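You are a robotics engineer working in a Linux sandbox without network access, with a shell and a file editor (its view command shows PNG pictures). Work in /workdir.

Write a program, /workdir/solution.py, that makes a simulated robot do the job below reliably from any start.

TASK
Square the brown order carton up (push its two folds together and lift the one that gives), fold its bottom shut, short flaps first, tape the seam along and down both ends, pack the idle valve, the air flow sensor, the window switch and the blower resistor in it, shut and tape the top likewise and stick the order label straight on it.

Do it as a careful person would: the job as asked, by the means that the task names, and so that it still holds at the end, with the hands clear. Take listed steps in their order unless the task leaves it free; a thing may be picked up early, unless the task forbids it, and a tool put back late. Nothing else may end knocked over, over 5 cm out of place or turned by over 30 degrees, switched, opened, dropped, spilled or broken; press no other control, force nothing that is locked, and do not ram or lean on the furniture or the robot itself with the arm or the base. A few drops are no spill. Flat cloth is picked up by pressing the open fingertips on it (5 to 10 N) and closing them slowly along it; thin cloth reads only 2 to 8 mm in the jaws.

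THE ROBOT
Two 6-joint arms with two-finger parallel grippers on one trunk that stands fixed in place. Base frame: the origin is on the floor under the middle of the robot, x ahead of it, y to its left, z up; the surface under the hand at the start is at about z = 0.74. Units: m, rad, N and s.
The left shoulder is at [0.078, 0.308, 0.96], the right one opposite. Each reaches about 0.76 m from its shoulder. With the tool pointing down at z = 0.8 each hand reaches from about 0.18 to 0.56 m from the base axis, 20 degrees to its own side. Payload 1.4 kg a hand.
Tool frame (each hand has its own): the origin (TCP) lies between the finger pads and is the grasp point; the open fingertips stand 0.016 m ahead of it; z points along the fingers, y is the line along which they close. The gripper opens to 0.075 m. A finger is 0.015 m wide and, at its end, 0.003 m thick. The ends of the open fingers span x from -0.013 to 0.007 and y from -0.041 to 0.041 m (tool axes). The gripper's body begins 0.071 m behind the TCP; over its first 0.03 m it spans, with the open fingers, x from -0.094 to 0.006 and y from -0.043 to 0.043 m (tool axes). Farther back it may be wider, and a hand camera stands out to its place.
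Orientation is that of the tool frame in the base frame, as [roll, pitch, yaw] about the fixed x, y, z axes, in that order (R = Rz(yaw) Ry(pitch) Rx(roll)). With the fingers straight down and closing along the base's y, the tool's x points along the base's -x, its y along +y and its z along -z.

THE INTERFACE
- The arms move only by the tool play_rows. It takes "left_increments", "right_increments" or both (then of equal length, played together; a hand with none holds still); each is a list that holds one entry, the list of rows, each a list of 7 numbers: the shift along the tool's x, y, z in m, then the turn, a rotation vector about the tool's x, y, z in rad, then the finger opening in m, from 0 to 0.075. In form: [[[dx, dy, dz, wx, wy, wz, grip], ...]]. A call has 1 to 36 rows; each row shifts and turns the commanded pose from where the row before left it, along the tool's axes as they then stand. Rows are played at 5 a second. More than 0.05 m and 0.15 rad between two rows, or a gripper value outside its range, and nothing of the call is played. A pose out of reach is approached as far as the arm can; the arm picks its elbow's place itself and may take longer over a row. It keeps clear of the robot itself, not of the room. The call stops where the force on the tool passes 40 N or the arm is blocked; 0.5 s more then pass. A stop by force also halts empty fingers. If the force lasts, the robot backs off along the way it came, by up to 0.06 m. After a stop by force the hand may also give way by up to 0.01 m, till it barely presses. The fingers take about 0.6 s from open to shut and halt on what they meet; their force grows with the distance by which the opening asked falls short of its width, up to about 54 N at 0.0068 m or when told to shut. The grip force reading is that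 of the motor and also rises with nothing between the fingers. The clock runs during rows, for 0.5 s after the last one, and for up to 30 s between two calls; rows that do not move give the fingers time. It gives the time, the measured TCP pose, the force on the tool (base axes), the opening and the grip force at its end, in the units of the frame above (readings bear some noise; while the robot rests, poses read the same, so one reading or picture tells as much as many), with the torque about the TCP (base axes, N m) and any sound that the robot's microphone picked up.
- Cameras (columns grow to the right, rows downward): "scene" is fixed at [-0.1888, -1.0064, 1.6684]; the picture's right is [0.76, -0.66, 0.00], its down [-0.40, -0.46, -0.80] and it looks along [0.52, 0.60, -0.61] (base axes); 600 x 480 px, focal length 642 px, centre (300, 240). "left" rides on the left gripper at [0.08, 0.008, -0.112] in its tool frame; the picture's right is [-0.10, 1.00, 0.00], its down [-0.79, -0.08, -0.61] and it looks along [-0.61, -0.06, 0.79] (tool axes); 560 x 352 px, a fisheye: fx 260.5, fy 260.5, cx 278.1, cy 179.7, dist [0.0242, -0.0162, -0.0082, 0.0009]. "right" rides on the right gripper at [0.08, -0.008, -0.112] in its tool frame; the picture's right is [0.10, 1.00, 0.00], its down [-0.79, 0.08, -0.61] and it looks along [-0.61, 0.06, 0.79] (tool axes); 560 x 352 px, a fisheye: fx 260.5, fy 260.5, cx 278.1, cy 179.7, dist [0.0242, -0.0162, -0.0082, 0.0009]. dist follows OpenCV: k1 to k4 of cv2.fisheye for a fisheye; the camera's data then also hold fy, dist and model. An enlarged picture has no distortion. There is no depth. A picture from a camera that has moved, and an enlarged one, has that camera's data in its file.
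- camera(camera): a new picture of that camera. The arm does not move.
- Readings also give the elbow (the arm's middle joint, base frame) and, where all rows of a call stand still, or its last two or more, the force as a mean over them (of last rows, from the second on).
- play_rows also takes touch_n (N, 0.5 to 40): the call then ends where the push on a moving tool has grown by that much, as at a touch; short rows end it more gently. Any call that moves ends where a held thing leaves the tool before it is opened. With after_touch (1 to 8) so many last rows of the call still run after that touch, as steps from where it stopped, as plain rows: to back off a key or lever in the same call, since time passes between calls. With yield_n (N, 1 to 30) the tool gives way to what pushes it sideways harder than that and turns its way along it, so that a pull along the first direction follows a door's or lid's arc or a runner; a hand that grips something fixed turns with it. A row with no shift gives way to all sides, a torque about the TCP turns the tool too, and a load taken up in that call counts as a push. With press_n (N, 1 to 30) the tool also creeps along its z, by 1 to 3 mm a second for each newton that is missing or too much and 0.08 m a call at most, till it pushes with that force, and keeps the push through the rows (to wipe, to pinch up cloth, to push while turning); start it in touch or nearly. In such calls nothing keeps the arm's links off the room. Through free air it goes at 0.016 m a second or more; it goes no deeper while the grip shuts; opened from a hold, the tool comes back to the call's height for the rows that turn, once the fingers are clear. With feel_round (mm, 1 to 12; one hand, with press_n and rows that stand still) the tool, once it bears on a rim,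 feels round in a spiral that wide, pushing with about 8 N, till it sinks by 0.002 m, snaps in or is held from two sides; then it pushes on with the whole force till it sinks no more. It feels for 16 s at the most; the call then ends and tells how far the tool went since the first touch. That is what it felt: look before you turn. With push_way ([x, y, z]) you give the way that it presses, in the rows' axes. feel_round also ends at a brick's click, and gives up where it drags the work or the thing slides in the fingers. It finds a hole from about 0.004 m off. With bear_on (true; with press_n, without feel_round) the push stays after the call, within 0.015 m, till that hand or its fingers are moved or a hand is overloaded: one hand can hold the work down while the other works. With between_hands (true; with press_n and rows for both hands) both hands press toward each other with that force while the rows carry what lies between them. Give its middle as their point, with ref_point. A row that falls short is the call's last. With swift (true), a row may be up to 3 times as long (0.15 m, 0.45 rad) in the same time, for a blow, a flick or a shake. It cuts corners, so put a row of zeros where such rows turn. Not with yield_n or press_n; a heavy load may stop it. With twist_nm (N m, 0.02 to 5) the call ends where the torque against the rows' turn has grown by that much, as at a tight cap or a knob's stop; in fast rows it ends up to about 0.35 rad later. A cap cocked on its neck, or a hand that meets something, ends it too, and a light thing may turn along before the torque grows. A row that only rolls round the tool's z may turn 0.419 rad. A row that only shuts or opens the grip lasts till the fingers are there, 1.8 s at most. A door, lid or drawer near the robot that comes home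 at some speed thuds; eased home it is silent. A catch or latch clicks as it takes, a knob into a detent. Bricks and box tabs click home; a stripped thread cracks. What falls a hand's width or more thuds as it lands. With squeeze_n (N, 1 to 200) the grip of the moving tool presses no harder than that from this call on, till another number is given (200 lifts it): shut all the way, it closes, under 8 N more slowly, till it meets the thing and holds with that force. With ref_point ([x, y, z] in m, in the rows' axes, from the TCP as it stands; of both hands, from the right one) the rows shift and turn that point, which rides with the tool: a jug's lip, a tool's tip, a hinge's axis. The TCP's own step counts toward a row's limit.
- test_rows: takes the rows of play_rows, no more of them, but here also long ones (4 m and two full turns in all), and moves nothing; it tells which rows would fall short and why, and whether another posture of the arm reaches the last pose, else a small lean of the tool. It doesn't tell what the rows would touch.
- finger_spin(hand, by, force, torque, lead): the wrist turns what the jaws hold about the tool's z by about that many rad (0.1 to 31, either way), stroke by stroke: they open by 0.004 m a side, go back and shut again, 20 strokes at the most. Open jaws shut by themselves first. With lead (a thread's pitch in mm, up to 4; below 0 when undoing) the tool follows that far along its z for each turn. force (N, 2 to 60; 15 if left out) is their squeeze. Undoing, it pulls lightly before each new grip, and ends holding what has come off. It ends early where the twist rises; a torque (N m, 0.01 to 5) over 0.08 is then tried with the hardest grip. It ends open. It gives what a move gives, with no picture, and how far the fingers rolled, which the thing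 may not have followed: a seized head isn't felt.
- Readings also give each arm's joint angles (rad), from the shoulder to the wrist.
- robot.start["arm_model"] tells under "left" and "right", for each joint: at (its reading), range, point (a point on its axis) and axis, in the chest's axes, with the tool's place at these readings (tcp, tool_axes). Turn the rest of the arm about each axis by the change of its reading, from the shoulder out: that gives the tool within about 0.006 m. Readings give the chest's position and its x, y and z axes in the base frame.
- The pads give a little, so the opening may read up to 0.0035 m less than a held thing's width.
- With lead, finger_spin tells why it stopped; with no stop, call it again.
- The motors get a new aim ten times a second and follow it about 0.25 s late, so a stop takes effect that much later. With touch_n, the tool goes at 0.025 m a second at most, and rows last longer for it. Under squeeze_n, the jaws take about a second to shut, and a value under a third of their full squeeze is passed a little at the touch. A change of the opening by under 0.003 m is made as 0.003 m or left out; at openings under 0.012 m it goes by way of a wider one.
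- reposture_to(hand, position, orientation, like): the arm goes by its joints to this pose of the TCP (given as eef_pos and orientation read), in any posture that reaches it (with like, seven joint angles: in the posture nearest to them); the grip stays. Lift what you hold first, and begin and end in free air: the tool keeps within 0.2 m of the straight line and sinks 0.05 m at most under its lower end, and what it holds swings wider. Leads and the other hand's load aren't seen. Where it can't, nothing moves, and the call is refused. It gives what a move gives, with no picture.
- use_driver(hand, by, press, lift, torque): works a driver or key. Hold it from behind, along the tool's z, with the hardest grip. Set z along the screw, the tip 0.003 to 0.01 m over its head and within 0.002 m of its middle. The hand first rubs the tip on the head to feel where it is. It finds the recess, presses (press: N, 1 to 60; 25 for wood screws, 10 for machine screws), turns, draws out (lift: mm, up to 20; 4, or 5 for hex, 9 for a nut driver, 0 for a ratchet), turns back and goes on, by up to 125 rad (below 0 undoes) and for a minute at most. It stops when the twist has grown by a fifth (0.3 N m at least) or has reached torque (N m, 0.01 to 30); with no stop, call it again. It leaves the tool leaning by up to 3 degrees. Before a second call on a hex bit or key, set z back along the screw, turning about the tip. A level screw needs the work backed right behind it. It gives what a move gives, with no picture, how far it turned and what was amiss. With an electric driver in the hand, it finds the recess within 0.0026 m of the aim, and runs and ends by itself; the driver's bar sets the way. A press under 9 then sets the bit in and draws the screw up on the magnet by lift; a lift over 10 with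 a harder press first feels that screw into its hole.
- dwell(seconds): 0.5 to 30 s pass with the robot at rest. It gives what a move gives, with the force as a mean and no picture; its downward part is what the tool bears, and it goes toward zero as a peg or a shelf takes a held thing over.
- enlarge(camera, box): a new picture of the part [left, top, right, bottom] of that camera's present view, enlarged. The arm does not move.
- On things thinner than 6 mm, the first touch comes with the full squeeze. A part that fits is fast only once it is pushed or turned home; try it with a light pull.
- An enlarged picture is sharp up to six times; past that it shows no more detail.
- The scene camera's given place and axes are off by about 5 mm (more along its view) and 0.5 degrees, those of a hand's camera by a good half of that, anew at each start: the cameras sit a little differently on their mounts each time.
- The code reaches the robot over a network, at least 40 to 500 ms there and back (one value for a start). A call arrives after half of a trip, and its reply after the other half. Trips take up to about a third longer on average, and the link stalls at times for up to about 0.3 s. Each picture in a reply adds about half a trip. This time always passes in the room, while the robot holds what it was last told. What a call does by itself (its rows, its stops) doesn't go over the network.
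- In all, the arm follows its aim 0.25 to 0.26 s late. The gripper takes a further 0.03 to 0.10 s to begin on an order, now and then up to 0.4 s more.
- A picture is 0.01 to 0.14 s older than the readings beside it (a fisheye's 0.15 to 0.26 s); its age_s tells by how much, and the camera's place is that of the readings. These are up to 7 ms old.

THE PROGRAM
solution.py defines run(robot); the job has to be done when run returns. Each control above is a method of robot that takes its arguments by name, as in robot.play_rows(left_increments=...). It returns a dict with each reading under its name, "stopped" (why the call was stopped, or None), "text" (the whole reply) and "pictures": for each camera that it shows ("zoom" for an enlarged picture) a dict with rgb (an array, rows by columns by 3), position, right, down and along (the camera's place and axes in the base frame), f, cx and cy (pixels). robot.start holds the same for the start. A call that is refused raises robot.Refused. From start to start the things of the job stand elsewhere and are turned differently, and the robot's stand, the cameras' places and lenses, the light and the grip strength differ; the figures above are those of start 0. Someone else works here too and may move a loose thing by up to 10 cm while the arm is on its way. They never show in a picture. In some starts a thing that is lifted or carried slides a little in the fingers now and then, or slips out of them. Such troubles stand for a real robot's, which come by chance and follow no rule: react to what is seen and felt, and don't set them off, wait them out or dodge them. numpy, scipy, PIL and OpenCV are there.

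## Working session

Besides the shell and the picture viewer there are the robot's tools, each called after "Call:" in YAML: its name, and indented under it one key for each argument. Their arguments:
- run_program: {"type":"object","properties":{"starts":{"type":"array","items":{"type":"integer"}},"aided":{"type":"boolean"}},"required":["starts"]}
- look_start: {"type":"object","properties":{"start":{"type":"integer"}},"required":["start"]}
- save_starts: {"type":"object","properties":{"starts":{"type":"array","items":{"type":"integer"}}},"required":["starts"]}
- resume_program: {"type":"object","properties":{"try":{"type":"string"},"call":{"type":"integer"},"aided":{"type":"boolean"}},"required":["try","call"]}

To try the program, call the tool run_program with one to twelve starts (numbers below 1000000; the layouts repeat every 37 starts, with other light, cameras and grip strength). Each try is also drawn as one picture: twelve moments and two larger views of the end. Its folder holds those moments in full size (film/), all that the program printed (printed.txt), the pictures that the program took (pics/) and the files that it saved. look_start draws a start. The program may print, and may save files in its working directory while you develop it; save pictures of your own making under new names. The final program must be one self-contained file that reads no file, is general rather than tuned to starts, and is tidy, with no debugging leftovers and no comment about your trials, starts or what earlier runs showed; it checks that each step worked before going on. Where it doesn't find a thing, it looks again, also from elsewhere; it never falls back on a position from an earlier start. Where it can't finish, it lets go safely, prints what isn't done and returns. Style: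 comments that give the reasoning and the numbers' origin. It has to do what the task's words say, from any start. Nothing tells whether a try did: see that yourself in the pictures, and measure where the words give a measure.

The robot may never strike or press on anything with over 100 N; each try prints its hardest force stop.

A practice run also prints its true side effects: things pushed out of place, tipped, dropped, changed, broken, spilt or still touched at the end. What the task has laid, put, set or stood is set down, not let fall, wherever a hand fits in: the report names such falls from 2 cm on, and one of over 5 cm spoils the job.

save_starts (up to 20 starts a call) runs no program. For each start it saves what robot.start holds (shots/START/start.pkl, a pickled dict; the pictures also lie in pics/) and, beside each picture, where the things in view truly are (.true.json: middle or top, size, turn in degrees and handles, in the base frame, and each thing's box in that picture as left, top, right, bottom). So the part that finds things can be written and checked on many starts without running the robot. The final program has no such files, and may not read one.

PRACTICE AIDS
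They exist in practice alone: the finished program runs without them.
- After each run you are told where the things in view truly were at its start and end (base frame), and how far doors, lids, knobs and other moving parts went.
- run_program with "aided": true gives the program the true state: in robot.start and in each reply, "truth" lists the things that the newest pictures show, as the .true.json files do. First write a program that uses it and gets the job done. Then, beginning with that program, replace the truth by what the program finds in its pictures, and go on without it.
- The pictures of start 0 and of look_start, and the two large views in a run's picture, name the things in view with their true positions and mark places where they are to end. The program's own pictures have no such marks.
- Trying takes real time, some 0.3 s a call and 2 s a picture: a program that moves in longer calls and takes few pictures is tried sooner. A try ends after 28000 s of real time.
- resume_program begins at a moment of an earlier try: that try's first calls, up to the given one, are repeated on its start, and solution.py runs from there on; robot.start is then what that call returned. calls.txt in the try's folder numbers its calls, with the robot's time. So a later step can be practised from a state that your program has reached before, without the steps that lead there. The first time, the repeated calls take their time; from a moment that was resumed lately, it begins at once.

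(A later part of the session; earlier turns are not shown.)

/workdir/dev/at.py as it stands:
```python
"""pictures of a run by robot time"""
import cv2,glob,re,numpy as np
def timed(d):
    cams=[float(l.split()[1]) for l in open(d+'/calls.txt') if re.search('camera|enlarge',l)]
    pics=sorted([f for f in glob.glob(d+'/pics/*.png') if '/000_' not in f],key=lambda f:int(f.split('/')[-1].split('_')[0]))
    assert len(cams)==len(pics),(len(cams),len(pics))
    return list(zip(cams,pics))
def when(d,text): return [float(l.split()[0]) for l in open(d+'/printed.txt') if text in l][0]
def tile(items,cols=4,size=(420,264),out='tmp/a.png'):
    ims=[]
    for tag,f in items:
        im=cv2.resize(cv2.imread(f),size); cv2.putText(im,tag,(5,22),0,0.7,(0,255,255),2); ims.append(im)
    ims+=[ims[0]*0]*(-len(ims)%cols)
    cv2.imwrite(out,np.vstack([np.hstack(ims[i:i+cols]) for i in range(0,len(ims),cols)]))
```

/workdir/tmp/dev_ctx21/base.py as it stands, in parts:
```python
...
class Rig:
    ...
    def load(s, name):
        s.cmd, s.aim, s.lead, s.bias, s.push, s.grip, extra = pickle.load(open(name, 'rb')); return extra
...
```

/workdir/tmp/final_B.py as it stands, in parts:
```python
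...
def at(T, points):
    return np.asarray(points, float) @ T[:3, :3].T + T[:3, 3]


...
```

View /workdir/tmp/a.png

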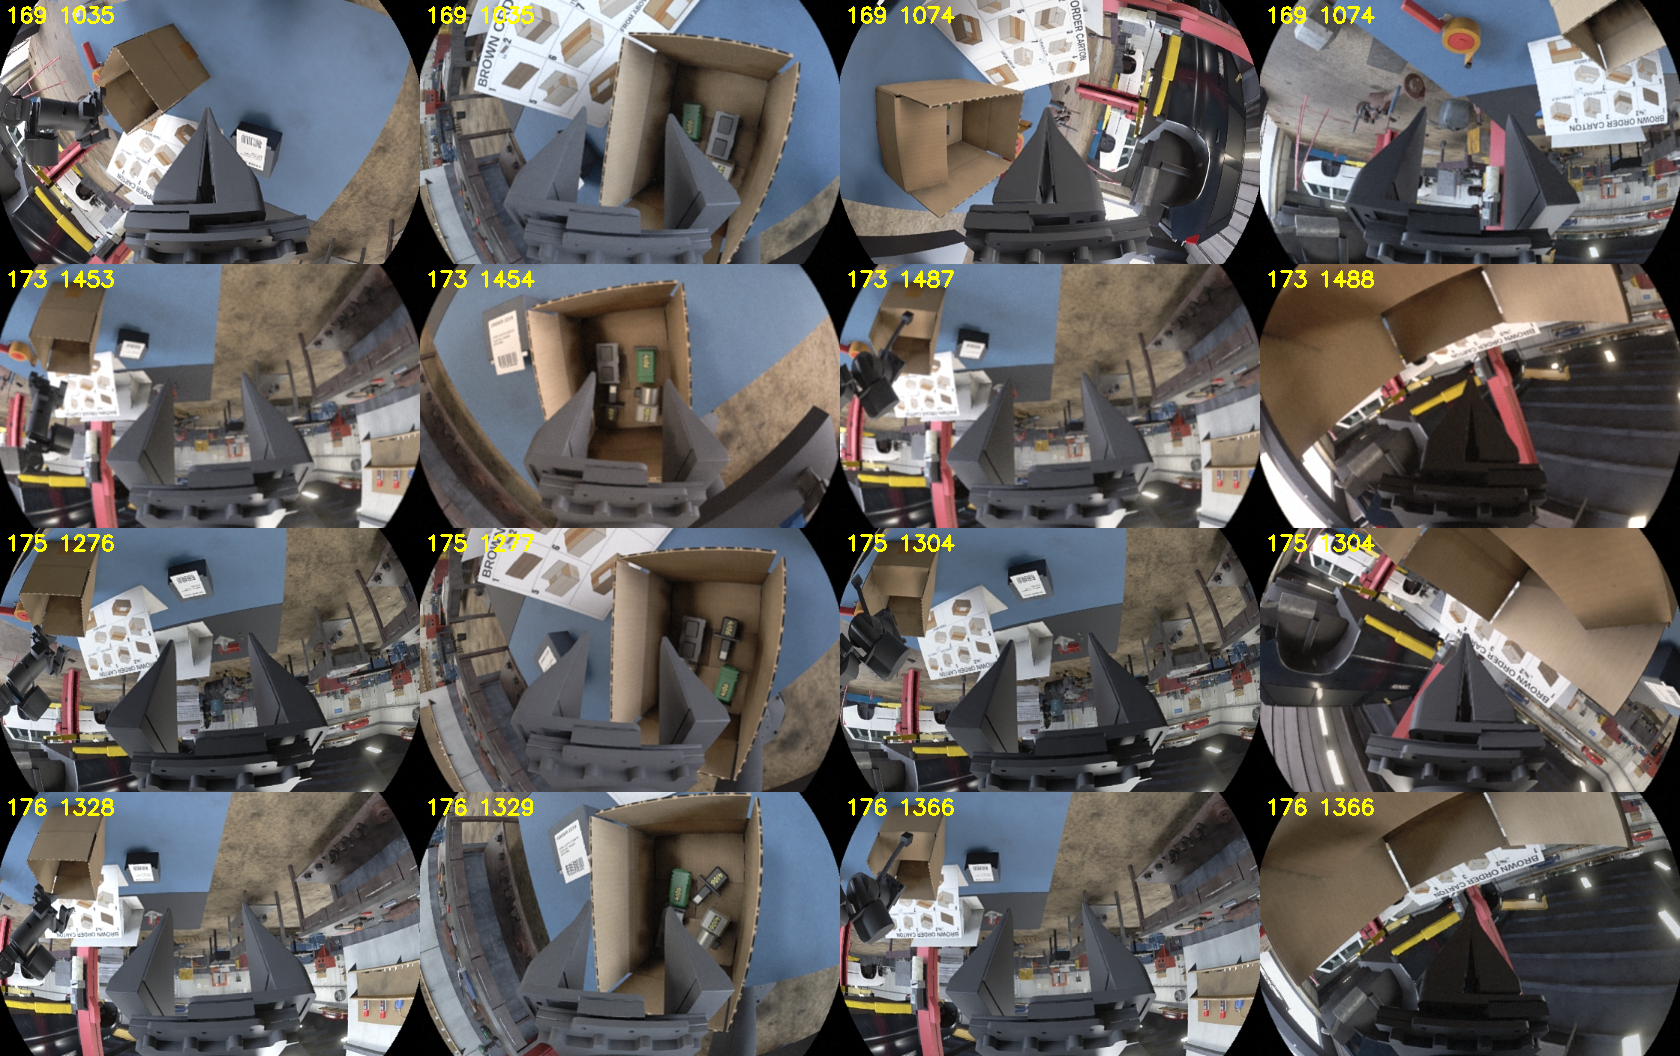

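```bash
cd /workdir && python3 - <<'E'
exec(open('dev/at.py').read())
import json
items=[]
for s in (169,175,176,168):
    d='runs/115_start%d'%s; t0,t1=when(d,'done turning'),when(d,'done packing'); P=[p for p in timed(d) if t0+2<p[0]<=t1+1.5 and 'right' in p[1]]
    last=np.array(json.load(open(P[-1][1][:-3]+'json'))['position'])
    sel=sorted(sorted(P,key=lambda p:np.linalg.norm(np.array(json.load(open(p[1][:-3]+'json'))['position'])-last))[:4])
    items+=[('%s %d'%(s,p[0]),p[1]) for p in sel]
tile(items)
items=[]
for d in sorted(glob.glob('runs/115_start*')):
    t=when(d,'done taping the bottom'); p=[x for x in timed(d) if x[0]<=t+1.5][-1]; items.append(('%s %d'%(d[-3:],p[0]),p[1]))
tile(items,size=(350,220),out='tmp/b.png')
E
```

```text
(no output)
```

View /workdir/tmp/a.png

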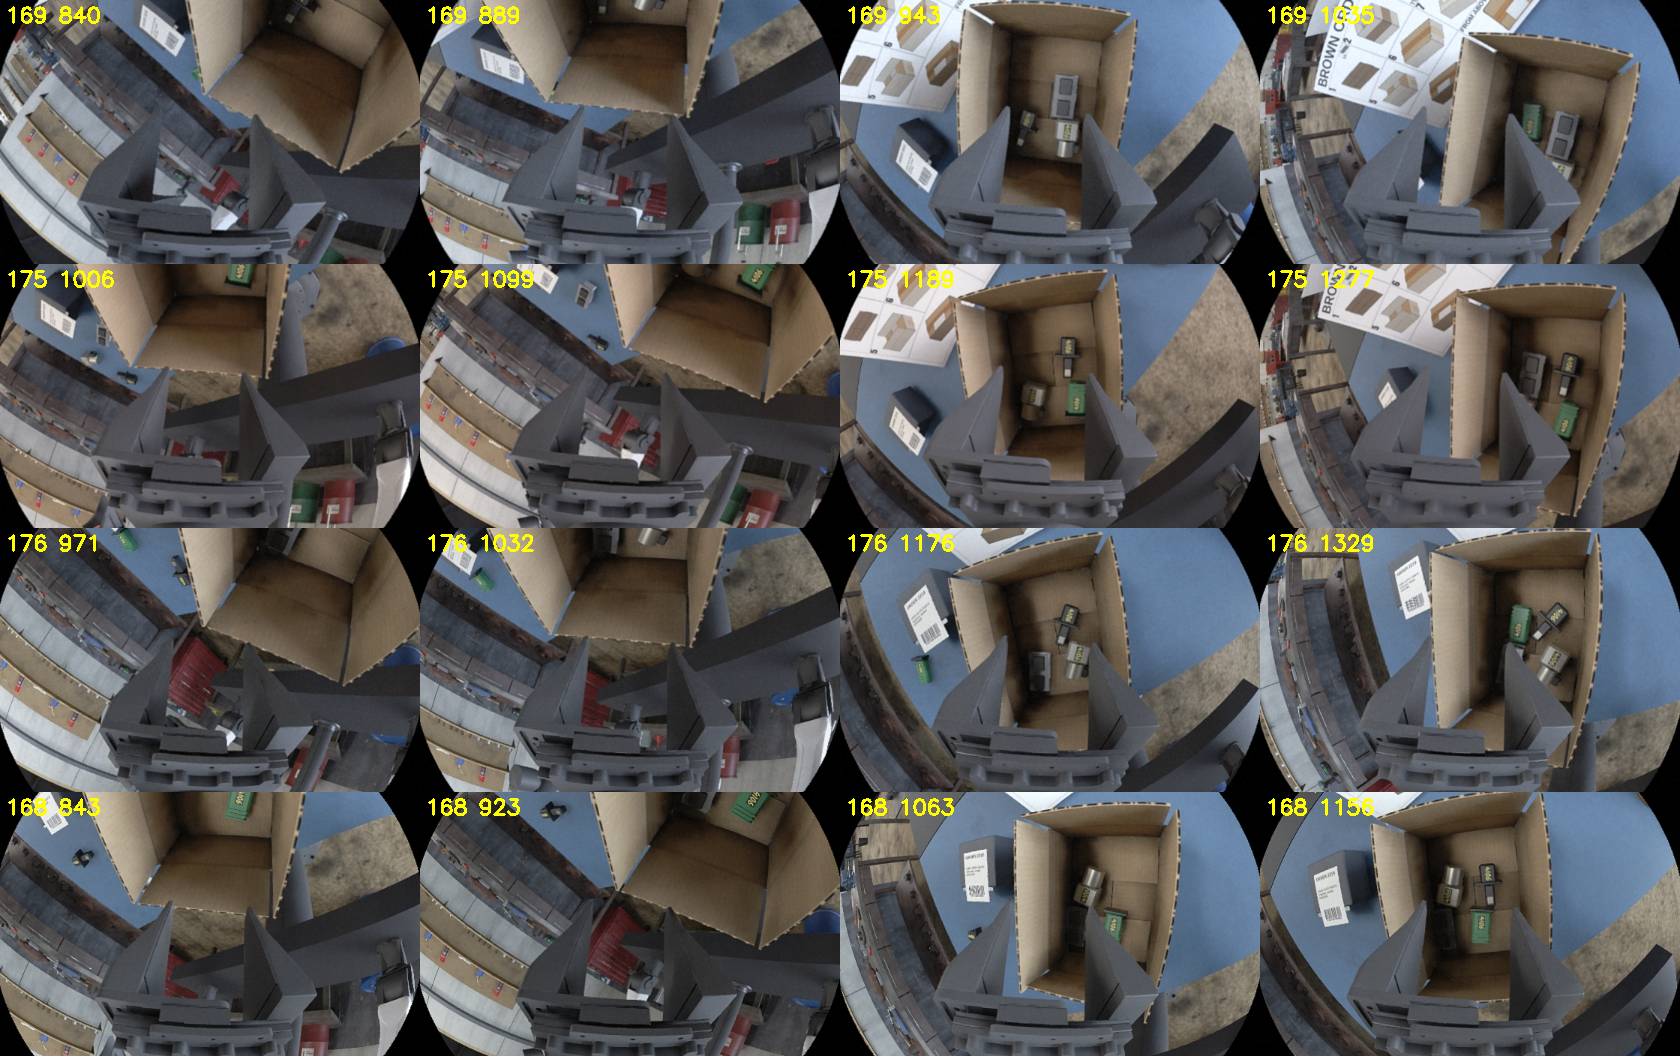

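View /workdir/tmp/b.png

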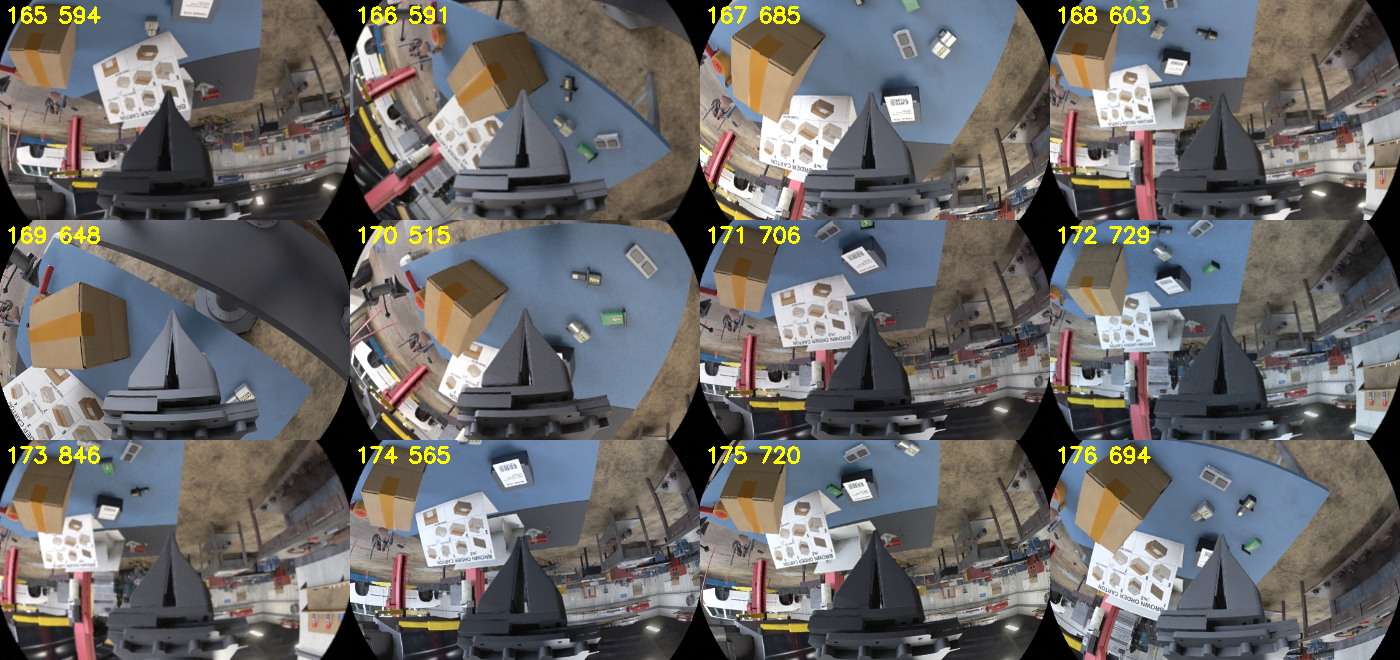

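Call:
run_program:
  starts: [177,178,179,180,181,182,183,184,185,186,187,188]
  aided: false

```text
start 177: the program ran to its end; ended at 294 s after 138 calls; force stops 0; side effects: none; picture: runs/116_start177/film.png
truly, at the start (base frame, m): brown order carton middle [0.479, 0.227, 0.733], turned -31.0 degrees; idle valve middle [0.626, 0.445, 0.749], turned 148.0 degrees; brown order carton inside top [0.456, 0.189, 0.819], turned -31.0 degrees; air flow sensor middle [0.381, 0.463, 0.744], turned 47.0 degrees; window switch middle [0.326, 0.346, 0.746], turned 24.0 degrees; blower resistor middle [0.238, 0.424, 0.746], turned -62.0 degrees; order label middle [0.507, 0.566, 0.806], turned -83.0 degrees; brown order carton left bottom flap middle [0.402, 0.168, 0.739], turned to 0.0 degrees (shut 90.0, open 0.0); brown order carton front bottom flap middle [0.43, 0.147, 0.733], turned to 0.0 degrees (shut 90.0, open 0.0); brown order carton left wall middle [0.449, 0.245, 0.739], turned to 2.0 degrees (shut 90.0, open 0.0); brown order carton back bottom flap middle [0.575, 0.058, 0.742], turned to 0.0 degrees (shut 90.0, open 0.0); brown order carton right bottom flap middle [0.607, 0.043, 0.736], turned to -0.0 degrees (shut 90.0, open 0.0); brown order carton left top flap middle [0.496, 0.322, 0.739], turned to 0.0 degrees (shut 90.0, open 0.0); label feeder middle [0.533, 0.569, 0.768], turned -83.0 degrees; brown order carton back wall middle [0.624, 0.138, 0.742], turned to 178.0 degrees (shut 90.0, open 0.0); brown order carton front top flap middle [0.528, 0.307, 0.733], turned to 0.0 degrees (shut 90.0, open 0.0)
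truly, at the end (base frame, m): brown order carton middle [0.479, 0.227, 0.733], turned -31.0 degrees; idle valve middle [0.626, 0.445, 0.749], turned 148.0 degrees; brown order carton inside top [0.456, 0.189, 0.819], turned -31.0 degrees; air flow sensor middle [0.381, 0.463, 0.744], turned 47.0 degrees; window switch middle [0.326, 0.346, 0.746], turned 24.0 degrees; blower resistor middle [0.238, 0.424, 0.746], turned -62.0 degrees; order label middle [0.507, 0.566, 0.806], turned -83.0 degrees; brown order carton left bottom flap middle [0.402, 0.168, 0.739], turned to 0.0 degrees (shut 90.0, open 0.0); brown order carton left wall middle [0.449, 0.245, 0.739], turned to 2.0 degrees (shut 90.0, open 0.0); brown order carton left top flap middle [0.496, 0.322, 0.739], turned to 0.0 degrees (shut 90.0, open 0.0)
truly, parts that move: brown order carton left bottom flap turns from 90 (shut) to 0 (open) degrees: 0 at the start, 0 to 0 on the way, 0 at the end; brown order carton front bottom flap turns from 90 (shut) to 0 (open) degrees: 0 at the start, 0 to 0 on the way, 0 at the end; brown order carton left wall turns from 90 (shut) to 0 (open) degrees: 2 at the start, 2 to 2 on the way, 2 at the end; brown order carton back bottom flap turns from 90 (shut) to 0 (open) degrees: 0 at the start, 0 to 0 on the way, 0 at the end; brown order carton right bottom flap turns from 90 (shut) to 0 (open) degrees: -0 at the start, -0 to -0 on the way, -0 at the end; brown order carton left top flap turns from 90 (shut) to 0 (open) degrees: 0 at the start, 0 to 0 on the way, 0 at the end; brown order carton back wall turns from 90 (shut) to 0 (open) degrees: 178 at the start, 178 to 178 on the way, 178 at the end; brown order carton front top flap turns from 90 (shut) to 0 (open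) degrees: 0 at the start, 0 to 0 on the way, 0 at the end
   53 s: done finding the things
   53 s: done making room
   67 s: the right arm cannot reach
   97 s: the right arm cannot reach
  124 s: the right arm cannot reach
  152 s: the right arm cannot reach
  179 s: the right arm cannot reach
  207 s: the right arm cannot reach
  234 s: the right arm cannot reach
  262 s: the right arm cannot reach
Stopped: the carton does not open. Not done: squaring the carton up, standing it up, folding the bottom, taping the bottom, turning it over, packing the parts, folding the top, taping the top, putting the tape gun back, laying the label on, pressing the label down.

start 178: the program ran to its end; ended at 1605 s after 716 calls; force stops 0; side effects: none; picture: runs/116_start178/film.png
truly, at the start (base frame, m): brown order carton middle [0.443, -0.031, 0.735], turned -74.0 degrees; idle valve middle [0.505, 0.176, 0.752], turned 6.0 degrees; brown order carton inside top [0.4, -0.044, 0.822], turned -74.0 degrees; air flow sensor middle [0.359, 0.157, 0.747], turned 101.0 degrees; window switch middle [0.435, 0.275, 0.749], turned 8.0 degrees; blower resistor middle [0.329, 0.39, 0.749], turned 59.0 degrees; order label middle [0.571, 0.306, 0.809], turned -73.0 degrees; brown order carton left bottom flap middle [0.347, -0.023, 0.742], turned to 0.0 degrees (shut 90.0, open 0.0); brown order carton front bottom flap middle [0.353, -0.058, 0.735], turned to 0.0 degrees (shut 90.0, open 0.0); brown order carton left wall middle [0.433, 0.002, 0.742], turned to 2.0 degrees (shut 90.0, open 0.0); brown order carton back bottom flap middle [0.401, -0.221, 0.745], turned to 0.0 degrees (shut 90.0, open 0.0); label feeder middle [0.596, 0.314, 0.771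], turned -73.0 degrees; brown order carton back wall middle [0.491, -0.194, 0.745], turned to 178.0 degrees (shut 90.0, open 0.0); brown order carton left top flap middle [0.52, 0.028, 0.742], turned to 0.0 degrees (shut 90.0, open 0.0); brown order carton front top flap middle [0.533, -0.005, 0.735], turned to 0.0 degrees (shut 90.0, open 0.0); brown order carton back top flap middle [0.581, -0.168, 0.745], turned to 0.0 degrees (shut 90.0, open 0.0)
truly, at the end (base frame, m): brown order carton middle [0.581, -0.062, 0.786], turned -43.0 degrees; order label middle [0.496, -0.142, 0.839], turned -131.0 degrees
truly, parts that move: brown order carton left bottom flap turns from 90 (shut) to 0 (open) degrees: 0 at the start, 0 to 117.5 on the way, 89.7 at the end; brown order carton front bottom flap turns from 90 (shut) to 0 (open) degrees: 0 at the start, -4 to 90.3 on the way, 90 at the end; brown order carton left wall turns from 90 (shut) to 0 (open) degrees: 2 at the start, 2 to 135 on the way, 92 at the end; brown order carton back bottom flap turns from 90 (shut) to 0 (open) degrees: 0 at the start, -8 to 90.3 on the way, 90 at the end; brown order carton back wall turns from 90 (shut) to 0 (open) degrees: 178 at the start, 45 to 178 on the way, 88 at the end; brown order carton left top flap turns from 90 (shut) to 0 (open) degrees: 0 at the start, 0 to 118.8 on the way, 90 at the end; brown order carton front top flap turns from 90 (shut) to 0 (open) degrees: 0 at the start, -3.5 to 90.3 on the way, 90.2 at the end; brown order carton back top flap turns from 90 (shut) to 0 (open) degrees: 0 at the start, -4 to 90.3 on the way, 90.2 at the end
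   51 s: done finding the things
  109 s: done making room
  234 s: done squaring the carton up
  282 s: done standing it up
  426 s: done folding the bottom
  594 s: done taping the bottom
  707 s: done turning it over
  759 s: a part has been moved
 1111 s: done packing the parts
 1250 s: done folding the top
 1407 s: done taping the top
 1454 s: done putting the tape gun back
 1522 s: done laying the label on
 1591 s: done pressing the label down

start 179: the program ran to its end; ended at 1939 s after 714 calls; force stops 0; side effects: none; picture: runs/116_start179/film.png
truly, at the start (base frame, m): brown order carton middle [0.43, -0.245, 0.739], turned -111.0 degrees; idle valve middle [0.652, -0.157, 0.756], turned 157.0 degrees; brown order carton inside top [0.389, -0.229, 0.826], turned -111.0 degrees; air flow sensor middle [0.375, 0.027, 0.751], turned -141.0 degrees; window switch middle [0.475, 0.12, 0.753], turned -13.0 degrees; blower resistor middle [0.476, -0.001, 0.753], turned -120.0 degrees; order label middle [0.592, 0.015, 0.813], turned -110.0 degrees; brown order carton front bottom flap middle [0.343, -0.211, 0.739], turned to 0.0 degrees (shut 90.0, open 0.0); brown order carton left bottom flap middle [0.359, -0.18, 0.746], turned to 0.0 degrees (shut 90.0, open 0.0); brown order carton left wall middle [0.443, -0.213, 0.746], turned to 2.0 degrees (shut 90.0, open 0.0); brown order carton back bottom flap middle [0.282, -0.37, 0.749], turned to 0.0 degrees (shut 90.0, open 0.0); brown order carton back wall middle [0.369, -0.404, 0.749], turned to 178.0 degrees (shut 90.0, open 0.0); brown order carton left top flap middle [0.527, -0.245, 0.746], turned to 0.0 degrees (shut 90.0, open 0.0); brown order carton front top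 flap middle [0.518, -0.279, 0.739], turned to 0.0 degrees (shut 90.0, open 0.0); brown order carton back top flap middle [0.456, -0.438, 0.749], turned to 0.0 degrees (shut 90.0, open 0.0); label feeder middle [0.616, 0.006, 0.775], turned -110.0 degrees
truly, at the end (base frame, m): brown order carton middle [0.532, -0.142, 0.79], turned -48.0 degrees; order label middle [0.434, -0.221, 0.842], turned -138.0 degrees; brown order carton back top flap middle [0.435, -0.23, 0.84], turned to 90.2 degrees (shut 90.0, open 0.0); brown order carton back wall middle [0.403, -0.259, 0.79], turned to 90.4 degrees (shut 90.0, open 0.0); brown order carton right top flap middle [0.52, -0.259, 0.837], turned to 90.0 degrees (shut 90.0, open 0.0); brown order carton left top flap middle [0.415, -0.142, 0.837], turned to 89.9 degrees (shut 90.0, open 0.0)
truly, parts that move: brown order carton front bottom flap turns from 90 (shut) to 0 (open) degrees: 0 at the start, -1 to 90.5 on the way, 90 at the end; brown order carton left bottom flap turns from 90 (shut) to 0 (open) degrees: 0 at the start, 0 to 120.6 on the way, 89.7 at the end; brown order carton left wall turns from 90 (shut) to 0 (open) degrees: 2 at the start, 2 to 135 on the way, 89.6 at the end; brown order carton back bottom flap turns from 90 (shut) to 0 (open) degrees: 0 at the start, -17.1 to 90.3 on the way, 90 at the end; brown order carton back wall turns from 90 (shut) to 0 (open) degrees: 178 at the start, 45 to 178 on the way, 90.4 at the end; brown order carton left top flap turns from 90 (shut) to 0 (open) degrees: 0 at the start, 0 to 110.1 on the way, 89.9 at the end; brown order carton front top flap turns from 90 (shut) to 0 (open) degrees: 0 at the start, -2.8 to 90.3 on the way, 90.1 at the end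; brown order carton back top flap turns from 90 (shut) to 0 (open) degrees: 0 at the start, -3.7 to 90.3 on the way, 90.2 at the end
   61 s: done finding the things
   61 s: done making room
  118 s: a fingertip has slipped off its fold
  287 s: done squaring the carton up
  340 s: done standing it up
  533 s: done folding the bottom
  728 s: done taping the bottom
  855 s: done turning it over
 1258 s: done packing the parts
 1514 s: done folding the top
 1745 s: done taping the top
 1756 s: done putting the tape gun back
 1839 s: done laying the label on
 1926 s: done pressing the label down

start 180: the program ran to its end; ended at 2431 s after 989 calls; force stops 1, the hardest at 50 N; side effects: none; picture: runs/116_start180/film.png
truly, at the start (base frame, m): brown order carton middle [0.317, -0.292, 0.743], turned -115.0 degrees; idle valve middle [0.329, 0.037, 0.759], turned 66.0 degrees; brown order carton inside top [0.276, -0.273, 0.829], turned -115.0 degrees; air flow sensor middle [0.303, -0.064, 0.754], turned 141.0 degrees; window switch middle [0.465, 0.008, 0.756], turned 18.0 degrees; blower resistor middle [0.441, -0.091, 0.756], turned -59.0 degrees; order label middle [0.567, -0.142, 0.816], turned -95.0 degrees; brown order carton left wall middle [0.332, -0.26, 0.75], turned to 2.0 degrees (shut 90.0, open 0.0); brown order carton left bottom flap middle [0.251, -0.221, 0.75], turned to 0.0 degrees (shut 90.0, open 0.0); brown order carton front bottom flap middle [0.232, -0.252, 0.743], turned to 0.0 degrees (shut 90.0, open 0.0); brown order carton left top flap middle [0.413, -0.299, 0.75], turned to 0.0 degrees (shut 90.0, open 0.0); brown order carton front top flap middle [0.401, -0.332, 0.743], turned to 0.0 degrees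 (shut 90.0, open 0.0); brown order carton back wall middle [0.244, -0.445, 0.753], turned to 178.0 degrees (shut 90.0, open 0.0); brown order carton back bottom flap middle [0.159, -0.405, 0.753], turned to 0.0 degrees (shut 90.0, open 0.0); brown order carton back top flap middle [0.328, -0.486, 0.753], turned to 0.0 degrees (shut 90.0, open 0.0); brown order carton right wall middle [0.228, -0.477, 0.746], turned to 2.0 degrees (shut 90.0, open 0.0)
truly, at the end (base frame, m): brown order carton middle [0.489, -0.258, 0.793], turned -63.0 degrees; order label middle [0.444, -0.279, 0.846], turned -151.0 degrees; brown order carton back top flap middle [0.374, -0.321, 0.844], turned to 90.2 degrees (shut 90.0, open 0.0); brown order carton right top flap middle [0.448, -0.37, 0.84], turned to 90.0 degrees (shut 90.0, open 0.0); brown order carton back wall middle [0.336, -0.341, 0.793], turned to 91.0 degrees (shut 90.0, open 0.0); brown order carton left top flap middle [0.377, -0.229, 0.84], turned to 90.0 degrees (shut 90.0, open 0.0); brown order carton front top flap middle [0.45, -0.278, 0.844], turned to 90.2 degrees (shut 90.0, open 0.0); brown order carton right wall middle [0.468, -0.408, 0.793], turned to 89.0 degrees (shut 90.0, open 0.0); brown order carton left wall middle [0.356, -0.191, 0.793], turned to 89.0 degrees (shut 90.0, open 0.0)
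truly, parts that move: brown order carton left wall turns from 90 (shut) to 0 (open) degrees: 2 at the start, 2 to 135 on the way, 89 at the end; brown order carton left bottom flap turns from 90 (shut) to 0 (open) degrees: 0 at the start, 0 to 115.4 on the way, 89.7 at the end; brown order carton front bottom flap turns from 90 (shut) to 0 (open) degrees: 0 at the start, -6.2 to 90.5 on the way, 90 at the end; brown order carton left top flap turns from 90 (shut) to 0 (open) degrees: 0 at the start, 0 to 111.7 on the way, 90 at the end; brown order carton front top flap turns from 90 (shut) to 0 (open) degrees: 0 at the start, -1.1 to 90.3 on the way, 90.2 at the end; brown order carton back wall turns from 90 (shut) to 0 (open) degrees: 178 at the start, 45 to 178 on the way, 91 at the end; brown order carton back bottom flap turns from 90 (shut) to 0 (open) degrees: 0 at the start, -6.7 to 90.3 on the way, 90 at the end; brown order carton back top flap turns from 90 (shut) to 0 (open) degrees: 0 at the start, -6.3 to 90.3 on the way, 90.2 at the end
   54 s: done finding the things
   54 s: done making room
  349 s: the carton has got away
  426 s: the carton has got away
  512 s: stopped in row 15 (right hand): the force on the tool passed its limit at 50 N (the readings are from after the stop); the commanded pose is now the measured one
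  546 s: done squaring the carton up
  636 s: done standing it up
  827 s: done folding the bottom
 1024 s: the seam is not taped yet
 1201 s: done taping the bottom
 1370 s: done turning it over
 1593 s: a part has been moved
 1836 s: done packing the parts
 2056 s: done folding the top
 2241 s: done taping the top
 2256 s: done putting the tape gun back
 2331 s: done laying the label on
 2417 s: done pressing the label down

start 181: the program ran to its end; ended at 1860 s after 840 calls; force stops 0; side effects: none; picture: runs/116_start181/film.png
truly, at the start (base frame, m): brown order carton middle [0.416, -0.252, 0.742], turned -111.0 degrees; idle valve middle [0.541, 0.183, 0.758], turned 51.0 degrees; brown order carton inside top [0.375, -0.236, 0.829], turned -111.0 degrees; air flow sensor middle [0.28, -0.064, 0.753], turned 168.0 degrees; window switch middle [0.384, 0.014, 0.756], turned -33.0 degrees; blower resistor middle [0.377, 0.18, 0.755], turned 53.0 degrees; order label middle [0.587, -0.064, 0.816], turned -89.0 degrees; brown order carton front bottom flap middle [0.329, -0.218, 0.742], turned to 0.0 degrees (shut 90.0, open 0.0); brown order carton back bottom flap middle [0.268, -0.376, 0.752], turned to 0.0 degrees (shut 90.0, open 0.0); brown order carton left bottom flap middle [0.345, -0.187, 0.749], turned to 0.0 degrees (shut 90.0, open 0.0); brown order carton back wall middle [0.355, -0.41, 0.752], turned to 178.0 degrees (shut 90.0, open 0.0); brown order carton left wall middle [0.429, -0.219, 0.749], turned to 2.0 degrees (shut 90.0, open 0.0); brown order carton front top flap middle [0.504, -0.286, 0.742], turned to 0.0 degrees (shut 90.0, open 0.0); brown order carton left top flap middle [0.513, -0.252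, 0.749], turned to 0.0 degrees (shut 90.0, open 0.0); brown order carton back top flap middle [0.443, -0.444, 0.752], turned to 0.0 degrees (shut 90.0, open 0.0); red tape gun middle [0.34, -0.615, 0.769], turned 0.0 degrees
truly, at the end (base frame, m): brown order carton middle [0.496, -0.218, 0.793], turned -64.0 degrees; order label middle [0.453, -0.239, 0.845], turned -153.0 degrees; brown order carton back top flap middle [0.379, -0.277, 0.843], turned to 90.2 degrees (shut 90.0, open 0.0); brown order carton right top flap middle [0.453, -0.328, 0.84], turned to 90.0 degrees (shut 90.0, open 0.0); brown order carton back wall middle [0.341, -0.296, 0.793], turned to 90.5 degrees (shut 90.0, open 0.0); red tape gun middle [0.338, -0.617, 0.769], turned 0.0 degrees; brown order carton right wall middle [0.472, -0.366, 0.793], turned to 89.5 degrees (shut 90.0, open 0.0); brown order carton front top flap middle [0.457, -0.237, 0.843], turned to 90.3 degrees (shut 90.0, open 0.0); brown order carton left top flap middle [0.383, -0.187, 0.84], turned to 90.0 degrees (shut 90.0, open 0.0)
truly, parts that move: brown order carton front bottom flap turns from 90 (shut) to 0 (open) degrees: 0 at the start, -5.1 to 90.4 on the way, 90 at the end; brown order carton back bottom flap turns from 90 (shut) to 0 (open) degrees: 0 at the start, -7 to 90.3 on the way, 90 at the end; brown order carton left bottom flap turns from 90 (shut) to 0 (open) degrees: 0 at the start, 0 to 116.1 on the way, 89.7 at the end; brown order carton back wall turns from 90 (shut) to 0 (open) degrees: 178 at the start, 45 to 178 on the way, 90.5 at the end; brown order carton left wall turns from 90 (shut) to 0 (open) degrees: 2 at the start, 2 to 135 on the way, 89.5 at the end; brown order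 carton front top flap turns from 90 (shut) to 0 (open) degrees: 0 at the start, -1.1 to 90.3 on the way, 90.3 at the end; brown order carton left top flap turns from 90 (shut) to 0 (open) degrees: 0 at the start, 0 to 110.2 on the way, 90 at the end; brown order carton back top flap turns from 90 (shut) to 0 (open) degrees: 0 at the start, -3.6 to 90.3 on the way, 90.2 at the end
   45 s: done finding the things
  104 s: done making room
  224 s: done squaring the carton up
  298 s: done standing it up
  484 s: done folding the bottom
  639 s: done taping the bottom
  727 s: done turning it over
  916 s: a part has been moved
  966 s: stopped in row 5 (right hand): the held thing left the tool; the commanded pose is now the measured one
 1020 s: stopped in row 6 (right hand): the held thing left the tool; the commanded pose is now the measured one
 1175 s: done packing the parts
 1341 s: done folding the top
 1507 s: the seam is not taped yet
 1665 s: done taping the top
 1710 s: done putting the tape gun back
 1778 s: done laying the label on
 1848 s: done pressing the label down

start 182: the program ran to its end; ended at 1757 s after 813 calls; force stops 0; side effects: none; picture: runs/116_start182/film.png
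truly, at the start (base frame, m): brown order carton middle [0.537, -0.177, 0.751], turned -98.0 degrees; idle valve middle [0.399, 0.016, 0.767], turned 36.0 degrees; brown order carton inside top [0.493, -0.171, 0.838], turned -98.0 degrees; air flow sensor middle [0.507, 0.263, 0.762], turned 56.0 degrees; window switch middle [0.354, -0.161, 0.765], turned 85.0 degrees; blower resistor middle [0.429, 0.11, 0.764], turned -3.0 degrees; order label middle [0.654, 0.08, 0.825], turned -104.0 degrees; brown order carton front bottom flap middle [0.444, -0.164, 0.751], turned to 0.0 degrees (shut 90.0, open 0.0); brown order carton left bottom flap middle [0.453, -0.129, 0.758], turned to 0.0 degrees (shut 90.0, open 0.0); brown order carton back bottom flap middle [0.42, -0.332, 0.761], turned to 0.0 degrees (shut 90.0, open 0.0); brown order carton left wall middle [0.542, -0.142, 0.758], turned to 2.0 degrees (shut 90.0, open 0.0); brown order carton right bottom flap middle [0.419, -0.367, 0.754], turned to -0.0 degrees (shut 90.0, open 0.0); brown order carton back wall middle [0.513, -0.345, 0.761], turned to 178.0 degrees (shut 90.0, open 0.0); brown order carton right wall middle [0.508, -0.38, 0.754], turned to 2.0 degrees (shut 90.0, open 0.0); brown order carton left top flap middle [0.631, -0.155, 0.758], turned to 0.0 degrees (shut 90.0, open 0.0); brown order carton front top flap middle [0.63, -0.19, 0.751], turned to 0.0 degrees (shut 90.0, open 0.0)
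truly, at the end (base frame, m): brown order carton middle [0.569, -0.159, 0.802], turned -51.0 degrees; order label middle [0.655, 0.08, 0.825], turned -104.0 degrees; brown order carton back top flap middle [0.467, -0.24, 0.852], turned to 90.2 degrees (shut 90.0, open 0.0); brown order carton back wall middle [0.434, -0.268, 0.802], turned to 89.8 degrees (shut 90.0, open 0.0); brown order carton right top flap middle [0.551, -0.274, 0.849], turned to 90.0 degrees (shut 90.0, open 0.0)
truly, parts that move: brown order carton front bottom flap turns from 90 (shut) to 0 (open) degrees: 0 at the start, -3.5 to 90.3 on the way, 90 at the end; brown order carton left bottom flap turns from 90 (shut) to 0 (open) degrees: 0 at the start, 0 to 118.1 on the way, 89.7 at the end; brown order carton back bottom flap turns from 90 (shut) to 0 (open) degrees: 0 at the start, -14.5 to 90.3 on the way, 90 at the end; brown order carton left wall turns from 90 (shut) to 0 (open) degrees: 2 at the start, 2 to 135 on the way, 90.2 at the end; brown order carton right bottom flap turns from 90 (shut) to 0 (open) degrees: -0 at the start, -0.9 to 157.3 on the way, 89.7 at the end; brown order carton back wall turns from 90 (shut) to 0 (open) degrees: 178 at the start, 45 to 178 on the way, 89.8 at the end; brown order carton right wall turns from 90 (shut) to 0 (open) degrees: 2 at the start, 2 to 135 on the way, 90.2 at the end; brown order carton left top flap turns from 90 (shut) to 0 (open) degrees: 0 at the start, 0 to 120.1 on the way, 90 at the end
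   52 s: done finding the things
  115 s: done making room
  198 s: done squaring the carton up
  288 s: done standing it up
  441 s: done folding the bottom
  617 s: done taping the bottom
  725 s: done turning it over
  910 s: the right jaws have not got the thing (gap 0.0000 m)
 1067 s: done packing the parts
 1212 s: done folding the top
 1378 s: done taping the top
 1425 s: done putting the tape gun back
 1465 s: the left arm is blocked on its way
 1510 s: the label does not hang in the jaws
 1556 s: the label does not hang in the jaws
 1602 s: the label does not hang in the jaws
 1648 s: the label does not hang in the jaws
 1695 s: the label does not hang in the jaws
Stopped: the label does not hang in the jaws. Not done: laying the label on, pressing the label down.

start 183: the program ran to its end; ended at 2217 s after 838 calls; force stops 0; side effects: none; picture: runs/116_start183/film.png
truly, at the start (base frame, m): brown order carton middle [0.435, -0.222, 0.742], turned -79.0 degrees; idle valve middle [0.542, -0.047, 0.758], turned 12.0 degrees; brown order carton inside top [0.392, -0.23, 0.829], turned -79.0 degrees; air flow sensor middle [0.44, 0.021, 0.753], turned -8.0 degrees; window switch middle [0.53, 0.214, 0.756], turned 117.0 degrees; blower resistor middle [0.534, 0.096, 0.755], turned 2.0 degrees; order label middle [0.703, 0.036, 0.815], turned -66.0 degrees; brown order carton left bottom flap middle [0.341, -0.204, 0.749], turned to 0.0 degrees (shut 90.0, open 0.0); brown order carton front bottom flap middle [0.343, -0.239, 0.742], turned to 0.0 degrees (shut 90.0, open 0.0); brown order carton left wall middle [0.429, -0.187, 0.749], turned to 2.0 degrees (shut 90.0, open 0.0); brown order carton back bottom flap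 middle [0.374, -0.406, 0.752], turned to 0.0 degrees (shut 90.0, open 0.0); brown order carton back wall middle [0.466, -0.389, 0.752], turned to 178.0 degrees (shut 90.0, open 0.0); brown order carton left top flap middle [0.517, -0.171, 0.749], turned to 0.0 degrees (shut 90.0, open 0.0); brown order carton front top flap middle [0.528, -0.205, 0.742], turned to 0.0 degrees (shut 90.0, open 0.0); brown order carton back top flap middle [0.559, -0.372, 0.752], turned to 0.0 degrees (shut 90.0, open 0.0)
truly, at the end (base frame, m): brown order carton middle [0.531, -0.134, 0.792], turned -46.0 degrees; order label middle [0.442, -0.22, 0.845], turned -135.0 degrees; brown order carton back top flap middle [0.439, -0.226, 0.843], turned to 90.2 degrees (shut 90.0, open 0.0); brown order carton back wall middle [0.408, -0.256, 0.792], turned to 90.8 degrees (shut 90.0, open 0.0); brown order carton right top flap middle [0.524, -0.252, 0.839], turned to 90.9 degrees (shut 90.0, open 0.0)
truly, parts that move: brown order carton left bottom flap turns from 90 (shut) to 0 (open) degrees: 0 at the start, 0 to 121 on the way, 89.7 at the end; brown order carton front bottom flap turns from 90 (shut) to 0 (open) degrees: 0 at the start, -3.6 to 90.5 on the way, 90 at the end; brown order carton left wall turns from 90 (shut) to 0 (open) degrees: 2 at the start, 2 to 135 on the way, 89.2 at the end; brown order carton back bottom flap turns from 90 (shut) to 0 (open) degrees: 0 at the start, -31.4 to 90.3 on the way, 90 at the end; brown order carton back wall turns from 90 (shut) to 0 (open) degrees: 178 at the start, 45 to 178 on the way, 90.8 at the end; brown order carton left top flap turns from 90 (shut) to 0 (open) degrees: 0 at the start, 0 to 110.7 on the way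, 89.9 at the end; brown order carton front top flap turns from 90 (shut) to 0 (open) degrees: 0 at the start, -2.5 to 90.3 on the way, 90.2 at the end; brown order carton back top flap turns from 90 (shut) to 0 (open) degrees: 0 at the start, -5.1 to 90.3 on the way, 90.2 at the end
   59 s: done finding the things
  132 s: done making room
  275 s: done squaring the carton up
  326 s: done standing it up
  523 s: done folding the bottom
  733 s: the seam is not taped yet
  923 s: done taping the bottom
 1083 s: done turning it over
 1365 s: a part has been moved
 1599 s: done packing the parts
 1783 s: done folding the top
 1969 s: done taping the top
 2031 s: done putting the tape gun back
 2114 s: done laying the label on
 2203 s: done pressing the label down

start 184: the program ran to its end; ended at 1962 s after 792 calls; force stops 0; side effects: none; picture: runs/116_start184/film.png
truly, at the start (base frame, m): brown order carton middle [0.341, -0.238, 0.735], turned -59.0 degrees; idle valve middle [0.395, 0.064, 0.751], turned 153.0 degrees; brown order carton inside top [0.303, -0.261, 0.821], turned -59.0 degrees; air flow sensor middle [0.277, 0.03, 0.746], turned 16.0 degrees; window switch middle [0.394, -0.031, 0.748], turned -163.0 degrees; blower resistor middle [0.444, 0.166, 0.748], turned 11.0 degrees; order label middle [0.628, -0.067, 0.808], turned -54.0 degrees; brown order carton left wall middle [0.323, -0.208, 0.741], turned to 2.0 degrees (shut 90.0, open 0.0); brown order carton front bottom flap middle [0.261, -0.286, 0.735], turned to 0.0 degrees (shut 90.0, open 0.0); brown order carton left bottom flap middle [0.246, -0.254, 0.741], turned to 0.0 degrees (shut 90.0, open 0.0); brown order carton back wall middle [0.429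, -0.384, 0.744], turned to 178.0 degrees (shut 90.0, open 0.0); brown order carton back bottom flap middle [0.348, -0.432, 0.744], turned to 0.0 degrees (shut 90.0, open 0.0); brown order carton left top flap middle [0.4, -0.162, 0.741], turned to 0.0 degrees (shut 90.0, open 0.0); brown order carton front top flap middle [0.422, -0.19, 0.735], turned to 0.0 degrees (shut 90.0, open 0.0); brown order carton back top flap middle [0.509, -0.335, 0.744], turned to 0.0 degrees (shut 90.0, open 0.0); brown order carton right bottom flap middle [0.369, -0.46, 0.738], turned to -0.0 degrees (shut 90.0, open 0.0)
truly, at the end (base frame, m): brown order carton middle [0.433, -0.236, 0.785], turned -44.0 degrees; order label middle [0.408, -0.273, 0.838], turned -133.0 degrees; brown order carton back top flap middle [0.345, -0.331, 0.836], turned to 90.1 degrees (shut 90.0, open 0.0); brown order carton right top flap middle [0.43, -0.354, 0.832], turned to 90.3 degrees (shut 90.0, open 0.0); brown order carton back wall middle [0.315, -0.363, 0.785], turned to 91.0 degrees (shut 90.0, open 0.0); brown order carton left top flap middle [0.318, -0.244, 0.832], turned to 90.0 degrees (shut 90.0, open 0.0); brown order carton front top flap middle [0.403, -0.267, 0.836], turned to 90.3 degrees (shut 90.0, open 0.0); brown order carton right wall middle [0.462, -0.384, 0.785], turned to 89.0 degrees (shut 90.0, open 0.0); brown order carton left wall middle [0.286, -0.215, 0.785], turned to 89.0 degrees (shut 90.0, open 0.0); red tape gun middle [0.432, -0.605, 0.762], turned 14.0 degrees
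truly, parts that move: brown order carton left wall turns from 90 (shut) to 0 (open) degrees: 2 at the start, 2 to 135 on the way, 89 at the end; brown order carton front bottom flap turns from 90 (shut) to 0 (open) degrees: 0 at the start, -3.7 to 90.6 on the way, 90 at the end; brown order carton left bottom flap turns from 90 (shut) to 0 (open) degrees: 0 at the start, 0 to 121.1 on the way, 89.7 at the end; brown order carton back wall turns from 90 (shut) to 0 (open) degrees: 178 at the start, 45 to 178 on the way, 91 at the end; brown order carton back bottom flap turns from 90 (shut) to 0 (open) degrees: 0 at the start, -31.2 to 90.3 on the way, 90 at the end; brown order carton left top flap turns from 90 (shut) to 0 (open) degrees: 0 at the start, 0 to 126.4 on the way, 90 at the end; brown order carton front top flap turns from 90 (shut) to 0 (open) degrees: 0 at the start, 0 to 90.3 on the way, 90.3 at the end; brown order carton back top flap turns from 90 (shut) to 0 (open) degrees: 0 at the start, -4.5 to 90.3 on the way, 90.1 at the end
   54 s: done finding the things
  122 s: done making room
  254 s: done squaring the carton up
  304 s: done standing it up
  564 s: done folding the bottom
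  800 s: done taping the bottom
  920 s: done turning it over
 1132 s: a part has been moved
 1220 s: stopped in row 7 (right hand): the held thing left the tool; the commanded pose is now the measured one
 1274 s: stopped in row 6 (right hand): the held thing left the tool; the commanded pose is now the measured one
 1347 s: done packing the parts
 1530 s: done folding the top
 1710 s: done taping the top
 1768 s: done putting the tape gun back
 1870 s: done laying the label on
 1948 s: done pressing the label down

start 185: the program ran to its end; ended at 1853 s after 775 calls; force stops 0; side effects: none; picture: runs/116_start185/film.png
truly, at the start (base frame, m): brown order carton middle [0.544, -0.247, 0.744], turned -95.0 degrees; idle valve middle [0.576, -0.059, 0.76], turned -118.0 degrees; brown order carton inside top [0.499, -0.244, 0.831], turned -95.0 degrees; air flow sensor middle [0.454, 0.025, 0.755], turned -39.0 degrees; window switch middle [0.559, 0.168, 0.758], turned -175.0 degrees; blower resistor middle [0.638, 0.113, 0.757], turned -89.0 degrees; order label middle [0.75, -0.075, 0.817], turned -99.0 degrees; brown order carton left bottom flap middle [0.457, -0.205, 0.751], turned to 0.0 degrees (shut 90.0, open 0.0); brown order carton front bottom flap middle [0.45, -0.239, 0.744], turned to 0.0 degrees (shut 90.0, open 0.0); brown order carton left wall middle [0.547, -0.212, 0.751], turned to 2.0 degrees (shut 90.0, open 0.0); brown order carton back bottom flap middle [0.436, -0.409, 0.754], turned to 0.0 degrees (shut 90.0, open 0.0); brown order carton right bottom flap middle [0.436, -0.444, 0.747], turned to -0.0 degrees (shut 90.0, open 0.0); brown order carton back wall middle [0.529, -0.417, 0.754], turned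 to 178.0 degrees (shut 90.0, open 0.0); brown order carton left top flap middle [0.636, -0.22, 0.751], turned to 0.0 degrees (shut 90.0, open 0.0); brown order carton front top flap middle [0.637, -0.256, 0.744], turned to 0.0 degrees (shut 90.0, open 0.0); brown order carton back top flap middle [0.623, -0.425, 0.754], turned to 0.0 degrees (shut 90.0, open 0.0)
truly, at the end (base frame, m): brown order carton middle [0.561, -0.125, 0.794], turned -49.0 degrees; order label middle [0.47, -0.213, 0.847], turned -137.0 degrees; brown order carton back top flap middle [0.464, -0.213, 0.845], turned to 90.2 degrees (shut 90.0, open 0.0); brown order carton back wall middle [0.432, -0.241, 0.794], turned to 91.1 degrees (shut 90.0, open 0.0)
truly, parts that move: brown order carton left bottom flap turns from 90 (shut) to 0 (open) degrees: 0 at the start, 0 to 119 on the way, 89.7 at the end; brown order carton front bottom flap turns from 90 (shut) to 0 (open) degrees: 0 at the start, -5.3 to 90.3 on the way, 90 at the end; brown order carton left wall turns from 90 (shut) to 0 (open) degrees: 2 at the start, 2 to 135 on the way, 88.9 at the end; brown order carton back bottom flap turns from 90 (shut) to 0 (open) degrees: 0 at the start, -7.4 to 90.3 on the way, 90 at the end; brown order carton right bottom flap turns from 90 (shut) to 0 (open) degrees: -0 at the start, -1.2 to 154.9 on the way, 89.7 at the end; brown order carton back wall turns from 90 (shut) to 0 (open) degrees: 178 at the start, 45 to 178 on the way, 91.1 at the end; brown order carton left top flap turns from 90 (shut) to 0 (open) degrees: 0 at the start, 0 to 117.8 on the way, 90 at the end; brown order carton front top flap turns from 90 (shut) to 0 (open) degrees: 0 at the start, -3.2 to 90.3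 on the way, 90.2 at the end
   52 s: done finding the things
  118 s: done making room
  246 s: done squaring the carton up
  290 s: done standing it up
  443 s: done folding the bottom
  624 s: done taping the bottom
  791 s: done turning it over
 1294 s: done packing the parts
 1444 s: done folding the top
 1647 s: done taping the top
 1692 s: done putting the tape gun back
 1765 s: done laying the label on
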